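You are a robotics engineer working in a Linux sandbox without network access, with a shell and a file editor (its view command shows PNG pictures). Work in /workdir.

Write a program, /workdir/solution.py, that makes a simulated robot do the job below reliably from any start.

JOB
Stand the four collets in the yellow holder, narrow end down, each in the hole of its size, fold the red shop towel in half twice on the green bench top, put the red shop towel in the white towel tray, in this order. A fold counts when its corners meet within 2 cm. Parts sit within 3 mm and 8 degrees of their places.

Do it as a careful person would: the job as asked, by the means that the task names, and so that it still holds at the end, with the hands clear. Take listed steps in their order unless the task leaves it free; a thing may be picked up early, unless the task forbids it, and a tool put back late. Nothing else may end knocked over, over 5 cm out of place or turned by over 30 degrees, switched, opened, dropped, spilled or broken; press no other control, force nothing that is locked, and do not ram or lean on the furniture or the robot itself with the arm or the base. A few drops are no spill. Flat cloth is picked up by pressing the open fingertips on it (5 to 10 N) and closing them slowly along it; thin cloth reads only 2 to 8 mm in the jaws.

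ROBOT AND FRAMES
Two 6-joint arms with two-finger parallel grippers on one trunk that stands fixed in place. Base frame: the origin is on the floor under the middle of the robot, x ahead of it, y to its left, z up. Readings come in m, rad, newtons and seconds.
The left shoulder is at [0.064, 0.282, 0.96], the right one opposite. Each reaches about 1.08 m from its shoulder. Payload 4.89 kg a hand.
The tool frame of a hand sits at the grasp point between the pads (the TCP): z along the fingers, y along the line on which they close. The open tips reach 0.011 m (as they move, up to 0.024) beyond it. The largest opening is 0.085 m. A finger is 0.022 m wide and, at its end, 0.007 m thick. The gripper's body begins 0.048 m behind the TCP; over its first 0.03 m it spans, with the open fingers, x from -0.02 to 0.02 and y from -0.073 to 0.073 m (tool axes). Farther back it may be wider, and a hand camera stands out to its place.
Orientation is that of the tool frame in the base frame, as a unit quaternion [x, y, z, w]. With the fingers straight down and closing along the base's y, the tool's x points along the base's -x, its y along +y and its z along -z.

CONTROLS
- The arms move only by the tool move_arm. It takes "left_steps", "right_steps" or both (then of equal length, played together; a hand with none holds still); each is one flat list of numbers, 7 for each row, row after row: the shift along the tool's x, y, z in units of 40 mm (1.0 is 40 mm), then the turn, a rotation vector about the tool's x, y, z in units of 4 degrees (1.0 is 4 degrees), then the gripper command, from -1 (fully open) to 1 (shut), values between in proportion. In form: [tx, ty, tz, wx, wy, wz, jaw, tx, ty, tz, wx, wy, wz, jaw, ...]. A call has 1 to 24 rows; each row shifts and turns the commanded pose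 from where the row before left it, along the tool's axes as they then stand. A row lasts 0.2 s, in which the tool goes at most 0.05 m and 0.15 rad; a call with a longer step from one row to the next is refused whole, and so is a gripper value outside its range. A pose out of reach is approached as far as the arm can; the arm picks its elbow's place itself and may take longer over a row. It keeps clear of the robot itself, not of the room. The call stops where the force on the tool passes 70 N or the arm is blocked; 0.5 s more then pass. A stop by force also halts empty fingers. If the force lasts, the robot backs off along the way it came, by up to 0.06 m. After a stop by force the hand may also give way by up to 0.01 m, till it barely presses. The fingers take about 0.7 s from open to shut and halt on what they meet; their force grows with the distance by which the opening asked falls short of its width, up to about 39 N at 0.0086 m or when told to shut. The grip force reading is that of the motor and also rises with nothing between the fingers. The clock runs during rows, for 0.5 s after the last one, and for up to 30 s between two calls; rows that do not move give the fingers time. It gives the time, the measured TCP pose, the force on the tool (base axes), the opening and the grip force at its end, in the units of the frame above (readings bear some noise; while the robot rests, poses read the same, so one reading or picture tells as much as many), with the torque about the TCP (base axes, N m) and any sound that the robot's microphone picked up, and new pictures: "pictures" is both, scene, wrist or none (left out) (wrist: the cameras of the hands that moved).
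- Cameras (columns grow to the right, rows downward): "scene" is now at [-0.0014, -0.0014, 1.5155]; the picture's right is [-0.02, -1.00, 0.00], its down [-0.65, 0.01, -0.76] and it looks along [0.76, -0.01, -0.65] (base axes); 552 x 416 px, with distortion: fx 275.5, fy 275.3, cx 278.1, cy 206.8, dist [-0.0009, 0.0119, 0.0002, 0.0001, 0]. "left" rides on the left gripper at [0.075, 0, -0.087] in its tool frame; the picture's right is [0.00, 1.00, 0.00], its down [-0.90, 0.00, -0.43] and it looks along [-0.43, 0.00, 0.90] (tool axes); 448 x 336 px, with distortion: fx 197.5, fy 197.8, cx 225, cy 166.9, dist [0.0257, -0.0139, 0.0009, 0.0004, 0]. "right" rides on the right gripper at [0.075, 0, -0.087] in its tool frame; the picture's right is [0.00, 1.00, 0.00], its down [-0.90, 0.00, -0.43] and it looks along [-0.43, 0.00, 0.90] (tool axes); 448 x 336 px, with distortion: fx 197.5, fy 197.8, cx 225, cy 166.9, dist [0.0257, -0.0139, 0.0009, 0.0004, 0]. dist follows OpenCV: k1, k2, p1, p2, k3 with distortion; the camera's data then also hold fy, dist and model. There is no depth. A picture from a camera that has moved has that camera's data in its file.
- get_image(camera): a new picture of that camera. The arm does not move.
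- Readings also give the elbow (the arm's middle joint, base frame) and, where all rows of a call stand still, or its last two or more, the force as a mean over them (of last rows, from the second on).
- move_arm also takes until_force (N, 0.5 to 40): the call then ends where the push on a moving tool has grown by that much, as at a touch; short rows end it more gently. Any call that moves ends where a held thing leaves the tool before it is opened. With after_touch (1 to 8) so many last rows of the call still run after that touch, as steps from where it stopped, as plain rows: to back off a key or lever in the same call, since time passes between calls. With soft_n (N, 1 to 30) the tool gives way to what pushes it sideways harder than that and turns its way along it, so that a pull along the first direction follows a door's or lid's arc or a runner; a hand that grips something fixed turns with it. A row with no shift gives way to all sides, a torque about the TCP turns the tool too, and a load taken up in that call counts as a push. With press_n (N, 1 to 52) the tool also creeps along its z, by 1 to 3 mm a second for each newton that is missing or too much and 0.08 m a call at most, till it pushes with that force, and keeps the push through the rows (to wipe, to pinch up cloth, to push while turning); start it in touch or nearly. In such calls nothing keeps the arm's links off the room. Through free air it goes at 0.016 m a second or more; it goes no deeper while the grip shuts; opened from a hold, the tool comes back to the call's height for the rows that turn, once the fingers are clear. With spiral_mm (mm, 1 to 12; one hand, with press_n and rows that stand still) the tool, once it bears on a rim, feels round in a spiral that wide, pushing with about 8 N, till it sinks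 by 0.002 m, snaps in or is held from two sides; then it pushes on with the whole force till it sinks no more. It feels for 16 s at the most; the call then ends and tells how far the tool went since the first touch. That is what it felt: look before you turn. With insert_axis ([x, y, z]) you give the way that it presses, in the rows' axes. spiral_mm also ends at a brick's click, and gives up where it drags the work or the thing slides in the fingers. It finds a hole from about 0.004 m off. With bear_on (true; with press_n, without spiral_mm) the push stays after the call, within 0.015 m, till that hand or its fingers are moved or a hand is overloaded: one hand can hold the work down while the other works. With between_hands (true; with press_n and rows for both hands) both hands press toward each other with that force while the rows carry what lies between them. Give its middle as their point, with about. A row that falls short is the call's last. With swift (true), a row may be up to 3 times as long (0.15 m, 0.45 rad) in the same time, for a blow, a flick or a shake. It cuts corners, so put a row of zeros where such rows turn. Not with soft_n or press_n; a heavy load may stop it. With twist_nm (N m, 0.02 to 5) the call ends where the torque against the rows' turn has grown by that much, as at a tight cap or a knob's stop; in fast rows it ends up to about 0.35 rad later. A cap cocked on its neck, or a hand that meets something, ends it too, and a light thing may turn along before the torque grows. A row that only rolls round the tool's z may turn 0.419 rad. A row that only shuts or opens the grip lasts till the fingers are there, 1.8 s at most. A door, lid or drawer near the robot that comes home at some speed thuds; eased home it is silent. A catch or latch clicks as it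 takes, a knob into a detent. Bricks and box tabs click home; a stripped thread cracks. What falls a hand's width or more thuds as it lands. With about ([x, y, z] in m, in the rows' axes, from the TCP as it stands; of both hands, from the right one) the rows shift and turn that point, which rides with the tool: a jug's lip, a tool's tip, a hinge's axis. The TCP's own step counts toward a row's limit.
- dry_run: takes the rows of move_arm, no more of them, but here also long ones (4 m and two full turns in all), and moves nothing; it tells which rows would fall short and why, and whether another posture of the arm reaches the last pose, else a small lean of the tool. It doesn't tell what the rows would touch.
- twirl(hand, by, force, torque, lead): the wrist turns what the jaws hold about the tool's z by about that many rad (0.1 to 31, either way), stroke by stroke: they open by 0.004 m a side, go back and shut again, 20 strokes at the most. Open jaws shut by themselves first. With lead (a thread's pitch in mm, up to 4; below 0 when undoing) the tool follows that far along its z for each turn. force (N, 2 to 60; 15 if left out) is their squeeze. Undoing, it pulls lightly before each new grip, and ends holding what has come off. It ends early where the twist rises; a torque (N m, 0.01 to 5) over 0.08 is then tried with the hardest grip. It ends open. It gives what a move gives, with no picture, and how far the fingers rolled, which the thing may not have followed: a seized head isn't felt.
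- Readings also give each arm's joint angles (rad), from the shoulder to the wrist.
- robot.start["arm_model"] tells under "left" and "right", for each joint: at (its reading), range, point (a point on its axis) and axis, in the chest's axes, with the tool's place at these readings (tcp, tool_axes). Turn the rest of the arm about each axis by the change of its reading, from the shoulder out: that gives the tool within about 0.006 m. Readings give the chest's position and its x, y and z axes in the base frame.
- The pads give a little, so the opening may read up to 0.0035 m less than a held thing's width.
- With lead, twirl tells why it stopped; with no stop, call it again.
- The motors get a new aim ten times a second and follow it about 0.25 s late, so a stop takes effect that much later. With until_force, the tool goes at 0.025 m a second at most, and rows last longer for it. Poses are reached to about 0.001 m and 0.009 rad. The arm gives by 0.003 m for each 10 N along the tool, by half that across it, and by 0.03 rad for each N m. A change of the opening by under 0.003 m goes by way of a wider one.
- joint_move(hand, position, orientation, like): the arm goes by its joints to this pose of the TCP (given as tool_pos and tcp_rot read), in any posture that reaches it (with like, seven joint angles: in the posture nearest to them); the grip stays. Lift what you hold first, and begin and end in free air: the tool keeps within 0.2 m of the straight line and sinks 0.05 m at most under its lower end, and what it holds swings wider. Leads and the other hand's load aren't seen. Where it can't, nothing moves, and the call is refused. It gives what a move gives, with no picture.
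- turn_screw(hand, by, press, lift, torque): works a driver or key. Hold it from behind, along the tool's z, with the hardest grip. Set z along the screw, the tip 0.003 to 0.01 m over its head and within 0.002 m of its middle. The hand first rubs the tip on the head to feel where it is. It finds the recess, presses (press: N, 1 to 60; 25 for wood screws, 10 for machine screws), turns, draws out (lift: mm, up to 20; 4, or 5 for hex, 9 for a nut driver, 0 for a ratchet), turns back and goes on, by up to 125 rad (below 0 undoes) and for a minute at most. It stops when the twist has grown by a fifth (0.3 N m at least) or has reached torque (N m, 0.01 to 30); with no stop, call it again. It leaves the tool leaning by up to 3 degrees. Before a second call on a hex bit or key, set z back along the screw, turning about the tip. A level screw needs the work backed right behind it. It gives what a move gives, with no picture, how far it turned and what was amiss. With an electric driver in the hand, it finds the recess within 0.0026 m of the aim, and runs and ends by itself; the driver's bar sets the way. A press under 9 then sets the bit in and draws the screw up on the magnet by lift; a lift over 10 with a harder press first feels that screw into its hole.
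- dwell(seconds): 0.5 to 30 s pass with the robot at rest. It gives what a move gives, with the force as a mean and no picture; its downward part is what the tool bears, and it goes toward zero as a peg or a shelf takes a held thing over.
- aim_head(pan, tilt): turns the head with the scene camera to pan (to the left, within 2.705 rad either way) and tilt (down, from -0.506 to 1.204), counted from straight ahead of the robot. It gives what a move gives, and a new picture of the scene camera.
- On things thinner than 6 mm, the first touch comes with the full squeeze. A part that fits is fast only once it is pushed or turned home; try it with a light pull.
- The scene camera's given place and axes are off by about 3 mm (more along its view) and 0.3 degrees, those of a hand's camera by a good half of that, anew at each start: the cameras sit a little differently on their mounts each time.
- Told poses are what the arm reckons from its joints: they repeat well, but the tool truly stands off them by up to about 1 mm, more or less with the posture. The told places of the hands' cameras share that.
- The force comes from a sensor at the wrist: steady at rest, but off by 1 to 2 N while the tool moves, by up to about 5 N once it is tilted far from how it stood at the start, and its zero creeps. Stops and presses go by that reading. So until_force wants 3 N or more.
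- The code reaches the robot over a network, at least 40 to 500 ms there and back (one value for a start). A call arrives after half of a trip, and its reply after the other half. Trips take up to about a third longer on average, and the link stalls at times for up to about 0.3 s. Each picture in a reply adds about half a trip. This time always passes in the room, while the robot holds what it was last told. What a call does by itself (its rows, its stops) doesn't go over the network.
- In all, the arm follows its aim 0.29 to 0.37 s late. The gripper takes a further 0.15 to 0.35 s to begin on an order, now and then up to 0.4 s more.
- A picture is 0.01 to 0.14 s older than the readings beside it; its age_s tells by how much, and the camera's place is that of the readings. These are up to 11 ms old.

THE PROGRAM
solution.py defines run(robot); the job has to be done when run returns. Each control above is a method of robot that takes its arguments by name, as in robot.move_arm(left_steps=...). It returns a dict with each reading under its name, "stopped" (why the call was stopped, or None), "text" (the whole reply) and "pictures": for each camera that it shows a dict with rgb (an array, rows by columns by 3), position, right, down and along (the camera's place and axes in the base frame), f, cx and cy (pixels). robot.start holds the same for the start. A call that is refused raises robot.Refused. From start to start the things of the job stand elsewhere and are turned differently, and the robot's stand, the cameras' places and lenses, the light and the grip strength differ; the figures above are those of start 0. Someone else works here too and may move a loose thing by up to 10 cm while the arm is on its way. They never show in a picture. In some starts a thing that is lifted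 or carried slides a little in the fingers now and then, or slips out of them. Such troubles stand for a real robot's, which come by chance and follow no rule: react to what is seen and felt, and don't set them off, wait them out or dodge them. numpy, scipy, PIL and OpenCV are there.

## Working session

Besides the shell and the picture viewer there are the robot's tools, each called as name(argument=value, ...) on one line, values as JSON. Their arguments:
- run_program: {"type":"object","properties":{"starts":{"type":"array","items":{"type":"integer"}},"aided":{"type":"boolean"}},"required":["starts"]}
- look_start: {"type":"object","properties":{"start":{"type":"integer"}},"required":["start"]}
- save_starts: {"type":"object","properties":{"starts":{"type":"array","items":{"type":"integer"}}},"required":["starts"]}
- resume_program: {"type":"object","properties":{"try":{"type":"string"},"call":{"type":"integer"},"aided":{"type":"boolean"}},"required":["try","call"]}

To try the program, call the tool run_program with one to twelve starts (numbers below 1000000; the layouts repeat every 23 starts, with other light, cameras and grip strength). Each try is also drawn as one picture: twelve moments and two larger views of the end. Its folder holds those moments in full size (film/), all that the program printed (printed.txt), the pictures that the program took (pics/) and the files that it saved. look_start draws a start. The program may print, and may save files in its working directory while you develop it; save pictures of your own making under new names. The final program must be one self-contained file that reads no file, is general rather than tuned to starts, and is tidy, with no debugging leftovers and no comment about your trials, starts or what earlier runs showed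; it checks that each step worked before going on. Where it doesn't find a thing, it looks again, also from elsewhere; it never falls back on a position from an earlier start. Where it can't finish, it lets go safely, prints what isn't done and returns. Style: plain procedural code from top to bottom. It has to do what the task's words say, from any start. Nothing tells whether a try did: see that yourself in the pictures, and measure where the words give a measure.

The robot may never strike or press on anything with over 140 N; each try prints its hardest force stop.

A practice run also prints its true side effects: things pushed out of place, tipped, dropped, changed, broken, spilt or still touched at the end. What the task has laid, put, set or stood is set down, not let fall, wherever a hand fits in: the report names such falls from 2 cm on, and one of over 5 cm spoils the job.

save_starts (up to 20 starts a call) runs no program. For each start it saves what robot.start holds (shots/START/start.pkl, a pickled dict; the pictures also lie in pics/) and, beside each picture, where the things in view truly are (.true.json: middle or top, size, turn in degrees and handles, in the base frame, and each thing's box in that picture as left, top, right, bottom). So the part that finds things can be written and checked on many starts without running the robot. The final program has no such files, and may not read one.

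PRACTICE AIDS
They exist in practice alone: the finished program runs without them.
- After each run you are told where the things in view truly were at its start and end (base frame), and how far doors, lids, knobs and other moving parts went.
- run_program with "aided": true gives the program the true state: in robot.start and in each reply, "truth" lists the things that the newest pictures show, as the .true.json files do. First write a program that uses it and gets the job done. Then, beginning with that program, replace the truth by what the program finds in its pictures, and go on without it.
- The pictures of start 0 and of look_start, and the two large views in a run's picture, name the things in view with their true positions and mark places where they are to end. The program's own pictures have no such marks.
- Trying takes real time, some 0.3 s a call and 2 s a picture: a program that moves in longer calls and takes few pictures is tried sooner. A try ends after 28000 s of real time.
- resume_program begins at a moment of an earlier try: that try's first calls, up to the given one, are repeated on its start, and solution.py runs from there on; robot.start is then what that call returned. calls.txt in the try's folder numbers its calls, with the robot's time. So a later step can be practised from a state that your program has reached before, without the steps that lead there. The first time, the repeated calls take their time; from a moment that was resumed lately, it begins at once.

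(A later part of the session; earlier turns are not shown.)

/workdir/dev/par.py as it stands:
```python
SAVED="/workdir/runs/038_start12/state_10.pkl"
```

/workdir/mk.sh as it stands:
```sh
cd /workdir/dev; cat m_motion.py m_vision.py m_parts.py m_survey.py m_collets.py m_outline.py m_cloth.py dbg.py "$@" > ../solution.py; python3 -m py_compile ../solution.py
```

```bash
cd /workdir && ls && ls dev && cat ex.sh && cat dev/m_motion.py
```

```text
L.sh
S.sh
__pycache__
cr.sh
dev
ex.sh
mk.sh
pics
runs
shots
solution.py
start0
v
base0.py
dbg.py
dv.py
e1.py
e10.py
e11.py
e12.py
e13.py
e14.py
e15.py
e16.py
e17.py
e18.py
e19.py
e2.py
e20.py
e3.py
e4.py
e5.py
e6.py
e7.py
e8.py
e9.py
ferr.py
fitc.py
m_cloth.py
m_collets.py
m_motion.py
m_outline.py
m_parts.py
m_survey.py
m_vision.py
mock.py
mont.py
old_cloth.py
old_cloth2.py
ovs.py
par.py
show.py
stack.py
t1.py
t2.py
t3.py
# ex.sh exp.py 'python lines'
echo "$2" > /workdir/dev/par.py; sh /workdir/mk.sh par.py $1
import itertools

import cv2
import numpy as np
from scipy import ndimage, optimize
from scipy.spatial.transform import Rotation

HANDS = ("left", "right")
SIDE = {"left": 1, "right": -1}
OTHER = {"left": "right", "right": "left"}
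OPEN = 0.085
TIP = 0.024
UP = np.array([0.0, 0.0, 1.0])
YAWS = np.radians(np.arange(-150, 151, 15))
ALL_ROUND = np.array([[np.cos(a), np.sin(a), 0] for a in np.arange(24) * np.pi / 12])
DOWNWARD = np.diag([-1.0, 1.0, -1.0])

CELL = 0.0015
CHART_CORNER = np.array([1.25, 0.85])
CHART_SHAPE = (500, 1134)

COLLETS = {"tiny": {"width": 0.021, "length": 0.0315, "face": 0.015, "bore": 0.008},
           "small": {"width": 0.026, "length": 0.034, "face": 0.02, "bore": 0.012},
           "medium": {"width": 0.033, "length": 0.04, "face": 0.0265, "bore": 0.016},
           "large": {"width": 0.041, "length": 0.046, "face": 0.034, "bore": 0.02}}

HOLDER_HEIGHT, HOLE_FLOOR = 0.02, 0.006
TRAY_HEIGHT, TRAY_FLOOR, TRAY_HALF = 0.03, 0.004, np.array([0.146, 0.119])

SHORT, LONG = 0.293, 0.402
SIZES = [(LONG, SHORT), (SHORT, LONG / 2), (LONG / 2, SHORT / 2)]
PLEAT = 0.04
OVERHANG, EDGE_GAP, INSET, TAB = 0.025, 0.006, 0.014, 0.027
MOVES = 14
CORNER_BITE = 0.032

state = {}


class Stuck(Exception):
    """The step in hand cannot be finished."""


# ---------------------------------------------------------------- poses
# A pose is (x, y, z, lean x, lean y, yaw): the place of the shut fingertips, the way and the
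# angle by which the fingers point off the plumb line, and the hand's turn about them.

def unit(v):
    return np.asarray(v, float) / max(np.linalg.norm(v), 1e-9)


def heading(angle):
    return np.array([np.cos(angle), np.sin(angle)])


def bearing(v):
    return float(np.arctan2(v[1], v[0]))


def wrap(angle):
    return (angle + np.pi) % (2 * np.pi) - np.pi


def across(v):
    return np.array([-v[1], v[0]])


def pose(xy, z, lean=(0.0, 0.0), yaw=0.0):
    return np.array([xy[0], xy[1], z, lean[0], lean[1], yaw], float)


def shifted(q, by):
    return q + np.r_[by, np.zeros(6 - len(by))]


def axes(q):
    turn = Rotation.from_rotvec([q[4], -q[3], 0]) * Rotation.from_rotvec([0, 0, q[5]])
    return turn.as_matrix() @ DOWNWARD


def pose_from(tip, rot):
    lean = unit(rot[:2, 2]) * np.arccos(np.clip(-rot[2, 2], -1, 1))
    spin = Rotation.from_rotvec([-lean[1], lean[0], 0]).as_matrix() @ rot @ DOWNWARD
    return pose(tip, tip[2], lean, bearing(spin[:, 0]))


def where(hand):
    rot = Rotation.from_quat(state["reading"][hand + "_tcp_rot"]).as_matrix()
    return pose_from(np.array(state["reading"][hand + "_tool_pos"]) + TIP * rot[:, 2], rot)


def opening(hand):
    return state["reading"][hand + "_grip_width"]


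def force(hand):
    return np.array(state["reading"][hand + "_wrist_force"])


def tip_shortfall(width):
    """How far the open fingertips stay behind the place of the shut ones."""
    return float(np.interp(width, [0, 0.02, 0.04, 0.06, OPEN], [0, 0.0004, 0.002, 0.0055, 0.013]))


def arm_joints(hand, q):
    """Middles of the wrist joints and of the elbow, and what is left of the reach or of the wrist's range."""
    along = axes(q)[:, 2]
    base = np.array([0.06, 0.42 * SIDE[hand], 0.96])
    wrist = q[:3] - (0.242 + TIP) * along
    out = (wrist - base)[:2]
    ahead = heading(bearing(out) + SIDE[hand] * np.arcsin(min(1, 0.134 / np.linalg.norm(out))))
    normal = np.r_[across(ahead), 0]
    knuckle = wrist - 0.1 * unit(np.cross(along, normal))
    cuff = knuckle + SIDE[hand] * 0.134 * normal
    span = np.linalg.norm(cuff - base)
    way = (cuff - base) / span
    foot = min(0.425, (0.425 ** 2 - 0.392 ** 2 + span ** 2) / (2 * span))
    elbow = base + foot * way + np.sqrt(0.425 ** 2 - foot ** 2) * np.cross(way, normal)
    bend = bearing([(cuff - elbow)[:2] @ ahead, (elbow - cuff)[2]]) + bearing([-along[2], along[:2] @ ahead])
    return wrist, knuckle, cuff, elbow, min(0.817 - span, 0.2 * (3.19 - bend))


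def reaches(hand, q, margin=0.012):
    return arm_joints(hand, q)[4] > margin


def arm_balls(hand, q):
    """Balls (x, y, z, radius) that cover the hand, its camera, the forearm and the elbow."""
    rot = axes(q)
    wrist, knuckle, cuff, elbow, _ = arm_joints(hand, q)
    own = np.array([[0, 0, -0.02, 0.025], [0, 0.035, -0.08, 0.035], [0, -0.035, -0.08, 0.035],
                    [0.075, 0, -0.115, 0.035], [0, 0, -0.14, 0.048], [0, 0, -0.2, 0.048],
                    [0, 0, -0.28, 0.055]])
    balls = [np.r_[q[:3] + rot @ b[:3], b[3]] for b in own]
    for a, b, count in ((wrist, knuckle, 2), (knuckle, cuff, 2), (cuff, elbow, 6)):
        balls += [np.r_[a + (b - a) * (k + 1) / count, 0.055] for k in range(count)]
    return np.array(balls + [np.r_[elbow + knuckle - cuff, 0.1]])


def ball_gap(a, b):
    return np.min(np.linalg.norm(a[:, None, :3] - b[None, :, :3], axis=2) - a[:, None, 3] - b[None, :, 3], initial=1)


def gap_between(poses):
    return ball_gap(*(arm_balls(hand, poses[hand]) for hand in HANDS))


def headroom(hand, q):
    """How far the arm, but for its fingers, stays from the bench and from what stands on it."""
    balls = arm_balls(hand, q)[1:]
    off = np.hypot(np.maximum(state["front"] - balls[:, 0], 0), np.maximum(balls[:, 2] - state["bench"], 0))
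    return min(np.min(off - balls[:, 3]), ball_gap(balls, state["obstacles"]))


def finger_room(q, width, others):
    """How far the fingers, opened so wide, stay from the balls given."""
    own = np.array([[x, side * (width / 2 + r - 0.001), -z - tip_shortfall(width), r] for side in (1, -1)
                    for x, z, r in ((0.007, 0.005, 0.005), (0, 0.005, 0.005), (-0.007, 0.005, 0.005),
                                    (0.006, 0.018, 0.006), (-0.006, 0.018, 0.006), (0, 0.042, 0.014))])
    return ball_gap(np.c_[q[:3] + own[:, :3] @ axes(q).T, own[:, 3]], others)


def outward(hand, xy):
    return unit(np.asarray(xy[:2]) - [0.06, 0.3 * SIDE[hand]])


def within_reach(hand, q):
    """The pose with its fingers leant away from the shoulder as far as the reach demands."""
    for part in np.linspace(0, 1, 19):
        leant = pose(q, q[2], (1 - part) * q[3:5] + part * 0.9 * outward(hand, q), q[5])
        if reaches(hand, leant):
            break
    return leant


# ---------------------------------------------------------------- moving

def rows_between(poses, widths):
    rows = []
    for a, b, width in zip(poses, poses[1:], widths):
        ra, rb = axes(a), axes(b)
        shift = ra.T @ ((b[:3] - TIP * rb[:, 2]) - (a[:3] - TIP * ra[:, 2]))
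        turn = Rotation.from_matrix(ra.T @ rb).as_rotvec()
        rows += [*(shift / 0.04), *(turn / np.radians(4)), np.clip(1 - 2 * width / OPEN, -1, 1)]
    return [float(value) for value in rows]


def play(tracks, widths, **options):
    """Runs each hand through its poses, one a row; returns why it stopped, or None."""
    count = len(next(iter(tracks.values())))
    size = int(np.ceil(count / np.ceil(count / 24)))
    last = {hand: where(hand) for hand in tracks}
    for first in range(0, count, size):
        steps = {}
        for hand, track in tracks.items():
            part, jaws = track[first:first + size], widths[hand][first:first + size]
            steps[hand + "_steps"] = rows_between([last[hand], *part], jaws)
            last[hand], state["jaws"][hand] = part[-1], jaws[-1]
        state["reading"] = state["robot"].move_arm(**steps, **options)
        if state["reading"]["stopped"]:
            break
    return state["reading"]["stopped"]


def travel(stations, step=0.045, turn=0.13, width=None, rest=0, **options):
    """Takes the hands named in the stations through them together, on straight lines."""
    last = {hand: where(hand) for hand in stations[0]}
    tracks = {hand: [] for hand in last}
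    for station in stations:
        count = 1
        for hand, q in station.items():
            far = np.linalg.norm((q - last[hand])[:3])
            angle = np.linalg.norm((q - last[hand])[3:5]) + abs(q[5] - last[hand][5])
            count = max(count, int(np.ceil(max(far / step, angle / turn, (far + TIP * angle) / 0.048))))
        for hand, q in station.items():
            tracks[hand] += list(np.linspace(last[hand], q, count + 1)[1:])
            last[hand] = q
    tracks = {hand: track + track[-1:] * rest for hand, track in tracks.items()}
    widths = {hand: [state["jaws"][hand] if width is None else width] * len(tracks[hand]) for hand in tracks}
    return play(tracks, widths, **options)


def go(hand, *poses, **options):
    return travel([{hand: q} for q in poses], **options)


def set_jaws(hands, width, rest=1):
    return travel([{hand: where(hand) for hand in hands}], width=width, rest=rest)


def dwell(seconds):
    state["reading"] = state["robot"].dwell(seconds=seconds)


def squeeze(hands):
    """Shuts the jaws and waits until their force has built up."""
    set_jaws(hands, 0, rest=2)
    for _ in range(3):
        if all(state["reading"][hand + "_grip_force"] > 15 or opening(hand) < 0.0004 for hand in hands):
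            break
        set_jaws(hands, 0)


def picture(camera):
    """A new picture, with the camera's place put right by the error found for it."""
    pic = dict(state["robot"].get_image(camera=camera)["pictures"][camera])
    view = np.array([pic["right"], pic["down"], pic["along"]])
    pic["position"] = np.array(pic["position"]) - state["camera error"].get(camera, np.zeros(3)) @ view
    return pic



def correct_camera(camera, pic, error):
    view = np.array([pic["right"], pic["down"], pic["along"]])
    state["camera error"][camera] = state["camera error"].get(camera, 0) + view @ error


def park(hands):
    travel([{hand: pose((0.55, 0.55 * SIDE[hand]), 1.05, yaw=-SIDE[hand] * 1.2) for hand in hands}])
```

```bash
cd /workdir && cat dev/m_cloth.py
```

```text
# ---------------------------------------------------------------- seeing the towel

def red_cells(pic):
    colours, seen = chart(pic, state["bench"] + 0.002 * (1 + state["folds"]))
    return is_red(cv2.GaussianBlur(colours, (0, 0), 0.8)) & seen & ~is_yellow(colours), seen


def crease_depth(pic, mask):
    """The strongest fine shading well inside the outline: low where the top layer lies smooth."""
    colours, seen = chart(pic, state["bench"] + 0.002 * (1 + state["folds"]))
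    light = np.log(colours.sum(2) + 30)
    inner = cv2.erode((mask & seen).astype(np.uint8), disc(0.02)) > 0
    return np.max(abs(cv2.GaussianBlur(light, (0, 0), 1.5) - cv2.GaussianBlur(light, (0, 0), 4))[inner], initial=0)


def towel_pictures():
    """Two pictures from above and from opposite sides: in the lane by both hands, beside it by one."""
    x, y = state["towel"]
    if abs(y - state["lane"]) < 0.15:
        travel([{hand: within_reach(hand, pose((np.clip(x, 0.7, 0.8), y + 0.1 * SIDE[hand]), state["bench"] + 0.3,
                                               (0, -0.15 * SIDE[hand]), -SIDE[hand] * np.pi / 2))
                 for hand in HANDS}], width=OPEN, rest=1)
        return [picture(hand) for hand in HANDS]
    hand, pics = "left" if y > state["lane"] else "right", []
    park([OTHER[hand]])
    for yaw in (np.pi / 2, -np.pi / 2):
        go(hand, eye_pose(hand, (x, y), 0.26, yaw), width=OPEN, rest=1)
        pics.append(picture(hand))
    return pics


def view_towel():
    """The towel's outline, box and corners; what stands off the bench shows as the difference of two pictures."""
    for again in (False, True):
        if again:
            look_round("towel")
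        pics = towel_pictures()
        (a, sees_a), (b, sees_b) = map(red_cells, pics)
        mask = largest_patch((a | ~sees_a) & (b | ~sees_b) & (a | b))
        if mask.sum() * CELL ** 2 > 0.008 and np.linalg.norm(cells_of(mask).mean(0) - state["towel"]) < 0.15:
            break
    else:
        raise Stuck("cannot see the towel")
    raised = cells_of((a ^ b) & sees_a & sees_b)
    rim = outline_of(mask)
    corners = corners_of(rim)
    for corner in corners:
        spill = np.sum(np.linalg.norm(raised - corner["tip"], axis=1) < 0.04) * CELL ** 2 / 0.08
        corner["doubt"] += max(spill - 0.002, 0) / 0.002
    state["towel"] = cells_of(mask).mean(0)
    view = {"mask": mask, "rim": rim, "corners": corners, "box": box_around(rim, 0),
            "creased": max(crease_depth(pic, mask) for pic in pics)}
    show_view(view, pics)
    return view


def still_there(view, hands):
    """Whether the cameras of these hands show no bare bench where the towel was seen."""
    inner = cv2.erode(view["mask"].astype(np.uint8), disc(0.015)) > 0
    bare = [np.sum(bare_cells(picture(hand), state["bench"]) & inner) * CELL ** 2 for hand in hands]
    if max(bare) > 0.0002: note(" bare", bare)
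    return max(bare) < 0.0005


def corner_close_up(pic, tip, inward, within):
    """The tip of the towel's corner near the place given; that place itself where the corner does not show well."""
    red = red_cells(pic)[0] & (np.linalg.norm(chart_points(0)[..., :2] - tip, axis=2) < within + 0.06)
    corners = corners_of(outline_of(largest_patch(red)), 35) if largest_patch(red).sum() > 400 else []
    near = [corner for corner in corners
            if np.linalg.norm(corner["tip"] - tip) < within and corner["inward"] @ inward > 0.85 and corner["doubt"] < 7]
    note(" tip", tip, [(corner["tip"], round(corner["doubt"], 1)) for corner in near])
    return min(near, key=lambda corner: corner["doubt"])["tip"] if near else tip


def short_hem(view):
    """The left and right corner of a straight short hem that faces the robot more than not, or None."""
    hems = []
    for a, b in itertools.permutations(view["corners"], 2):
        run = (b["index"] - a["index"]) % len(view["rim"]) * 0.001
        line = a["tip"] - b["tip"]
        if (abs(np.linalg.norm(line) - SHORT) < 0.017 and run < SHORT + 0.02 and unit(line)[1] > 0.4
                and a["doubt"] + b["doubt"] < 9):
            hems.append((a, b))
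    return min(hems, key=lambda hem: hem[0]["doubt"] + hem[1]["doubt"], default=None)


def is_folded(view, folds):
    """Whether the outline is the full rectangle of a towel folded so often with its corners together."""
    over = 2 * view["box"]["half"] - SIZES[folds]
    filled = view["mask"].sum() * CELL ** 2 / np.prod(2 * view["box"]["half"])
    note(" folded?", folds, over, filled, view["creased"])
    return -0.012 < over[0] < 0.02 and -0.012 < over[1] < 0.016 and filled > 0.88


# ---------------------------------------------------------------- spreading and sliding the towel

def holds_cloth(hand):
    return 0.0006 < opening(hand) < 0.02 and state["jaws"][hand] == 0


def lift_hands(hands, height):
    travel([{hand: within_reach(hand, shifted(where(hand), height * UP)) for hand in hands}], step=0.02)


def pinch_pose(hand, corner):
    """Cost and pose of the easiest way to set both open fingertips on the corner, one behind the other."""
    spot, best = corner["tip"] + (0.013 + PLEAT / 2) * corner["inward"], (np.inf, None)
    deeper = np.clip((state["front"] + 0.03 - spot[0]) / max(corner["inward"][0], 0.1), 0, 0.06)
    spot = spot + deeper * corner["inward"]
    if spot[0] < state["front"] + 0.025 or outside_box(state["holder"], spot) < 0.02 or abs(outside_box(state["tray"], spot)) < 0.025:
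        return best
    for flip, twist, lean in itertools.product((1, -1), (0, 0.25, -0.25, 0.5, -0.5), np.arange(-0.5, 0.51, 0.125)):
        yaw = wrap(bearing(corner["inward"]) + flip * np.pi / 2 + twist)
        cost = 2 * abs(twist) + abs(lean) + 8 * lean ** 2 + 40 * deeper + 0.05 * abs(yaw + SIDE[hand] * 1.2)
        q = pose(spot, state["bench"] + 0.011 * abs(np.sin(lean)) - tip_shortfall(PLEAT), lean * heading(yaw), yaw)
        if (cost < best[0] and abs(yaw) < 2.6 and reaches(hand, shifted(q, 0.05 * UP), 0.02)
                and headroom(hand, q) > 0.01 and finger_room(q, PLEAT, state["obstacles"]) > 0.006):
            best = (cost, q)
    return best


def pinch(view, hand, q):
    """Presses the open fingertips on the cloth, closes them slowly along it and lifts; tells whether the hold is firm."""
    go(hand, within_reach(hand, shifted(q, 0.12 * UP)), shifted(q, 0.08 * UP), width=PLEAT, rest=1)
    if not still_there(view, [hand]):
        return False
    go(hand, shifted(q, 0.035 * UP), step=0.02)
    go(hand, shifted(q, -0.008 * UP), step=0.0035, until_force=4)
    here = where(hand)
    if here[2] > q[2] + 0.018:
        return False
    widths = [PLEAT] * 4 + list(np.linspace(PLEAT, 0.008, 9)[1:]) + [0.008] * 3 + [0] * 4
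    play({hand: [here] * len(widths)}, {hand: widths}, press_n=7, insert_axis=(axes(here).T @ -UP).tolist())
    squeeze([hand])
    note("pinch", hand, q, here[2], opening(hand), state["reading"][hand + "_grip_force"])
    lift_hands([hand], 0.07)
    note(" lifted", opening(hand), state["reading"][hand + "_grip_force"])
    return holds_cloth(hand) and (opening(hand) > 0.0018 or len(state["pinched"]) % 4 == 0)


def drag_over_edge(hand):
    """Lets the towel hang from the hand in front of the bench and draws it over the edge, which opens it."""
    front, length = state["front"], np.hypot(SHORT, LONG) - 0.045
    yaw = np.pi / 2 * np.sign(where(hand)[5])

    def at(x, height):
        return within_reach(hand, pose((x, state["lane"]), state["bench"] + height, yaw=yaw))

    end = max(x for x in np.arange(0.8, front + 0.06 + length, 0.005)
              if reaches(hand, at(x, 0.015)) and np.linalg.norm(at(x, 0.015)[3:5]) < 0.8)
    rest = front + 0.06 + length - end
    for poses, step in (([at(np.clip(state["towel"][0], 0.72, 0.85), 0.28), at(front + 0.06, length + 0.02)], 0.035),
                        ([at(front - 0.08, length), at(front - 0.08, 0.2), at(front - 0.07, 0.04)], 0.035),
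                        ([at(x, 0.03) for x in np.linspace(front + 0.1, end, 4)], 0.025),
                        ([at(end - 0.01, 0.03 + 1.5 * rest), at(end, 0.015)], 0.025)):
        if holds_cloth(hand):
            go(hand, *poses, step=step)
    state.update(towel=np.array([0.82, state["lane"]]), dragged=True)


def draw_out(view):
    """Takes the towel by its likeliest corner and draws it out; after a drag that is mostly the one that trailed."""
    choices = []
    for corner, hand in itertools.product(view["corners"], HANDS):
        cost, q = pinch_pose(hand, corner)
        tried = sum(np.linalg.norm(corner["tip"] - tip) < 0.02 for tip in state["pinched"][-3:])
        trailed = state["dragged"] and corner["tip"][0] < view["rim"][:, 0].min() + 0.01
        choices.append((cost + corner["doubt"] + 2 * tried - 3 * trailed, hand, q, corner["tip"]))
    cost, hand, q, tip = min(choices, key=lambda choice: choice[0], default=[np.inf] * 4)
    if cost == np.inf:
        raise Stuck("cannot get hold of the towel")
    state["pinched"].append(tip)
    park([OTHER[hand]])
    if pinch(view, hand, q):
        drag_over_edge(hand)
    elif holds_cloth(hand):
        go(hand, shifted(q, 0.015 * UP), step=0.005, until_force=4)
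    set_jaws([hand], PLEAT)
    lift_hands([hand], 0.08)


def slide(view, spots, pivot, goal, turn):
    """With fingertips on two spots, brings the towel's pivot to the goal and turns it about that; tells whether it did."""
    def track(yaw, tilt):
        stations = []
        for part in np.linspace(0, 1, 6):
            spin = np.c_[heading(part * turn), across(heading(part * turn))]
            left, right = (pivot + part * (goal - pivot) + spin @ (spot - pivot) for spot in spots)
            stations.append({hand: within_reach(hand, pose(xy, state["bench"], -SIDE[hand] * tilt * unit(left - right),
                                                           bearing(left - right) - np.pi / 2 - SIDE[hand] * yaw))
                             for hand, xy in zip(HANDS, (left, right))})
        return stations

    def room(stations):
        return min(min(0.025, gap_between(poses), *(headroom(hand, q) + 0.015 for hand, q in poses.items()))
                   for poses in stations)

    stations = max((track(yaw, tilt) for tilt in (0, 0.15, 0.3) for yaw in (0, np.pi / 2)), key=room)
    travel([{hand: shifted(q, 0.08 * UP) for hand, q in stations[0].items()}], width=0.02, rest=1)
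    if view is not None and not still_there(view, HANDS):
        return False
    travel([{hand: shifted(q, 0.02 * UP) for hand, q in stations[0].items()}], step=0.02)
    for hand, q in stations[0].items():
        go(hand, shifted(q, -0.01 * UP), step=0.0025, until_force=3)
    rise = {hand: where(hand)[2] - state["bench"] for hand in HANDS}
    travel([{hand: shifted(q, rise[hand] * UP) for hand, q in poses.items()} for poses in stations[:1] * 2 + stations],
           step=0.012, turn=0.08, press_n=5)
    note("slide", goal - pivot, turn, room(stations), list(rise.values()))
    lift_hands(HANDS, 0.04)
    return True


def slide_hem(view, left, right, x, inset=0.035):
    """Brings the towel's near edge, given by its ends, square across the lane at x."""
    along, inset = unit(left - right), min(inset, np.linalg.norm(left - right) / 2 - 0.05)
    spots = [end - side * inset * along - 0.05 * across(along) for end, side in ((left, 1), (right, -1))]
    return slide(view, spots, (left + right) / 2, np.array([x, state["lane"]]), wrap(np.pi / 2 - bearing(along)))


def line_up_spread(view):
    """Gives the ends of a short hem that lies flat and square near the bench's edge, or makes one move towards that."""
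    hem = short_hem(view)
    if hem is not None:
        left, right = (corner["tip"] for corner in hem)
        if abs(left[0] - right[0]) > 0.03 or np.linalg.norm((left + right) / 2 - [state["front"] + 0.04, state["lane"]]) > 0.03:
            slide_hem(view, left, right, state["front"] + 0.035, 0.05)
            return None
        if all(corner["doubt"] < 4.5 for corner in hem):
            return left, right
    draw_out(view)
    return None


def line_up_folded(view, way):
    """Gives the near ends of the folded towel once it lies lengthwise in the lane, or turns it that way towards it."""
    middle, axis, half = (view["box"][key] for key in ("middle", "axis", "half"))
    goal, turn = np.array([state["front"] + 0.04 + half[0], state["lane"]]), -bearing(axis)
    if abs(turn) < 0.12 and np.linalg.norm(middle - goal) < 0.025:
        return [middle - (half[0] - 0.002) * axis + side * (half[1] - 0.002) * across(axis) for side in (1, -1)]
    if abs(turn) > 1.1:
        turn = 0.8 * way
    slide(view, [middle + side * 0.75 * half[1] * heading(np.pi / 2 - turn / 2) for side in (1, -1)], middle, goal, turn)
    return None


# ---------------------------------------------------------------- taking the towel at the bench's edge

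def edge_pose(hand, y, splay):
    """The flattest pose in which the hand meets the bench's front edge, with its wrist swung outward by the splay."""
    for lean in np.arange(1.45, 0.9, -0.02):
        q = pose((state["front"] - EDGE_GAP, y), state["bench"] + 0.001, lean * heading(-SIDE[hand] * splay),
                 -SIDE[hand] * (np.pi / 2 + splay))
        if reaches(hand, shifted(q, [-0.03, 0, -0.01]), 0.005):
            break
    return q


def grip_overhang(poses):
    """Lifts the jutting cloth with the lower finger and shuts the upper one on it; after a miss it is slid back."""
    def lower_pad_at(x, z, width=0.055):
        return {hand: shifted(q, [x, 0, z] + axes(q) @ [0, np.sign(axes(q)[2, 1]) * width / 2, tip_shortfall(width)])
                for hand, q in poses.items()}

    travel([lower_pad_at(-0.035, 0.06), lower_pad_at(-0.04, -0.033)], width=0.055)
    travel([lower_pad_at(0.001, -0.033)], step=0.015)
    travel([lower_pad_at(0.001, -0.02), lower_pad_at(-0.005, -0.011), lower_pad_at(-0.009, 0)], step=0.005)
    slot = 0.01 + 0.002 * state["folds"]
    widths = list(np.linspace(0.055, slot, 7)) + [slot] * 3
    play({hand: [lower_pad_at(-0.009, 0, width)[hand] for width in widths[:-1]] for hand in poses},
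         {hand: widths[1:] for hand in poses})
    travel([lower_pad_at(0, -0.002, slot)], step=0.004)
    snap("jaws", *poses)
    squeeze(poses)
    note("gripped", [(opening(hand), state["reading"][hand + "_grip_force"]) for hand in poses])
    if all(map(holds_cloth, poses)):
        return True
    set_jaws(poses, 0.03, rest=2)
    travel([lower_pad_at(-0.04, -0.012, 0.03), lower_pad_at(-0.04, 0.08)], step=0.02)
    middle = np.array([state["front"] + 0.07, state["lane"]])
    slide(None, [middle + [0, 0.05], middle - [0, 0.05]], middle, middle + [0.06, 0], 0)
    return False


def carry(stations, step):
    """Takes the hands that hold the towel through the stations; tells whether they all still hold it."""
    for _ in range(2):
        if not all(map(holds_cloth, stations[0])) or not travel(stations, step=step, rest=1):
            break
    return all(map(holds_cloth, stations[0]))


def release(hands, way):
    """Opens the jaws so that only the finger on the side given moves away, and never downward; then lifts the hands."""
    widths = list(np.linspace(0, 0.045, 8)[1:]) + [0.045] * 3
    tracks = {}
    for hand in hands:
        q = where(hand)
        slope = abs(axes(q)[2, 1])
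        tracks[hand] = [shifted(q, np.r_[way, slope + 4 * width] * width / 2) for width in [0, 0] + widths[:-2]]
    play(tracks, {hand: [max(width, 0.009) for width in widths] for hand in hands})
    lift_hands(hands, 0.05)


def after_slip():
    """Frees the hands; one that still holds the towel first draws it onto the bench."""
    for hand in HANDS:
        if not holds_cloth(hand):
            go(hand, shifted(where(hand), [-0.02, 0, 0.06]), width=OPEN)
            park([hand])
    for hand in filter(holds_cloth, HANDS):
        lift_hands([hand], 0.06)
        drag_over_edge(hand)
        set_jaws([hand], PLEAT)
        lift_hands([hand], 0.08)
    look_round("towel")
    state["folds"] = 0


# ---------------------------------------------------------------- steps 2 and 3: folding and stowing

def fold(width):
    """Takes the two jutting corners and lays them on the opposite two.

    The open towel is first hung in front of the bench and drawn flat over its edge, and is folded back towards
    the robot. The halved one, whose layers are to stay together, stays on the bench and is folded away from it.
    """
    for splay in np.arange(0, 0.4, 0.04):
        poses = {hand: edge_pose(hand, state["lane"] + SIDE[hand] * (width / 2 - INSET), splay) for hand in HANDS}
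        if gap_between(poses) > 0.06:
            break
    if not grip_overhang(poses):
        return
    front, span = state["front"], where("left")[1] - where("right")[1] - 0.002
    half = SIZES[state["folds"]][0] / 2
    way = 1 if state["folds"] else -1
    origin, ahead = np.array([front + (0.07 + half if way > 0 else 0.035), state["lane"]]), heading(0)

    def at(x, height, lean=0.0):
        return {hand: within_reach(hand, pose(origin + x * ahead + SIDE[hand] * span / 2 * across(ahead),
                                              state["bench"] + height, lean * ahead - SIDE[hand] * splay * across(ahead),
                                              bearing(ahead) - SIDE[hand] * (np.pi / 2 + splay * lean / 2))) for hand in HANDS}

    def arc(degrees, lean=0.0):
        x, height = (half - 0.028) * heading(np.radians(degrees))
        return at(-way * (half + x), height, -way * lean)

    edge = front - origin[0]
    if way < 0:
        held = (carry([at(edge - 0.03, 0.1, 1.1), at(edge - 0.06, LONG - 0.02, 0.2), at(edge - 0.09, LONG - 0.07)], 0.035)
                and carry([at(edge - 0.07, 0.04)], 0.035)
                and carry([at(edge + half, 0.03), at(edge + LONG - 0.012, 0.08)], 0.025)
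                and carry([arc(degrees) for degrees in (50, 70, 90, 105)], 0.02))
    else:
        held = carry([at(edge - 0.02, 0.04, 1.0), at(edge - 0.015, 0.085, 0.5), arc(70, -0.2), arc(90), arc(105)], 0.015)
    if held:
        left, right = (corner_close_up(picture(hand), origin + [0, SIDE[hand] * (span / 2 + INSET)], unit([-way, -SIDE[hand]]), 0.05)
                       for hand in HANDS)
        snap("target", *HANDS, size=2)
        origin, ahead = (left + right) / 2, across(unit(right - left))
        lean, height, tab = VARIANT[state["folds"]]
        held = (carry([arc(135, 0.2), arc(155, max(lean, 0.2)), at(-way * (tab + 0.004), 0.035, -way * max(lean, 0.1))], 0.015)
                and carry([at(-way * tab, height, -way * lean)], 0.01))
    if not held:
        after_slip()
        return
    note(" forces", force("left"), force("right"))
    snap("down", *HANDS)
    release(HANDS, way * ahead)
    snap("free", *HANDS)
    state.update(folds=state["folds"] + 1, towel=origin - way * half / 2 * ahead, dragged=False)


def stow(view, ends):
    """Turns the corner where the four layers end over the bench's edge, takes it and lays the towel into the tray."""
    tray, floor, middle = state["tray"], state["bench"] + TRAY_FLOOR, view["box"]["middle"]
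    turn, half = wrap(np.pi - bearing(ends[0] - middle)), np.hypot(SHORT, LONG) / 4
    if not slide(view, [middle + side * 0.055 * heading(np.pi / 2 - turn / 2) for side in (1, -1)], ends[0],
                 np.array([state["front"] - EDGE_GAP - CORNER_BITE, state["lane"]]), turn):
        return
    park(["left"])
    if not grip_overhang({"right": edge_pose("right", state["lane"], 0)}):
        return
    start, free = where("right"), 2 * half - CORNER_BITE

    def ahead():
        return heading(bearing(tray["axis"]) - np.arctan2(SHORT, LONG))

    def at(x, height, lean):
        return {"right": within_reach("right", pose(tray["middle"] + x * ahead(), floor + height, lean * ahead(),
                                                    bearing(ahead()) + np.pi / 2))}

    lean, height, hang = VARIANT[2]
    held = (carry([{"right": pose(start[:2] + [x, 0], floor + height, (lean, 0), np.pi / 2)}
                   for x, height, lean in ((0.015, 0.05, 1.1), (0.08, 0.16, 0.6), (0.16, free + 0.05, hang))], 0.015)
            and carry([at(half, free + 0.06, hang)], 0.02))
    if held:
        follow_tray()
        shot("hang")
        held = (carry([at(half + 0.015, free + 0.05, hang)], 0.02)
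                and carry([at(half + 0.015, free + 0.012, hang), at(half - 0.025, free - 0.01, 0.4),
                           at(half - 0.65 * free, 0.5 * free, 0.7)], 0.01))
        shot("half")
        held = held and carry([at(CORNER_BITE + 0.012 - half, 0.045, 0.8), at(CORNER_BITE + 0.006 - half, height, lean)], 0.008)
    if not held:
        after_slip()
        return
    note(" forces", force("right"))
    shot("down")
    release(["right"], -ahead())
    shot("free")
    state["towel"] = tray["middle"]


def fold_and_stow_towel():
    """Looks at the towel before each move, so that whatever went wrong is taken up again from where it stands."""
    for _ in range(MOVES):
        view = view_towel()
        if state["folds"] and not is_folded(view, state["folds"]):
            state["folds"] = 0
        outside = outside_box(state["tray"], view["rim"])
        if state["folds"] == 2 and outside.max() < 0:
            return
        if np.median(outside) < 0.02:
            state["folds"] = 0
        ends = line_up_folded(view, -1 if state["folds"] == 1 else 1) if state["folds"] else line_up_spread(view)
        if ends is not None and state["folds"] == 2:
            stow(view, ends)
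        elif ends is not None and slide_hem(view, *ends, state["front"] - OVERHANG):
            fold(np.linalg.norm(ends[0] - ends[1]))
    raise Stuck("the towel does not stay folded")
```

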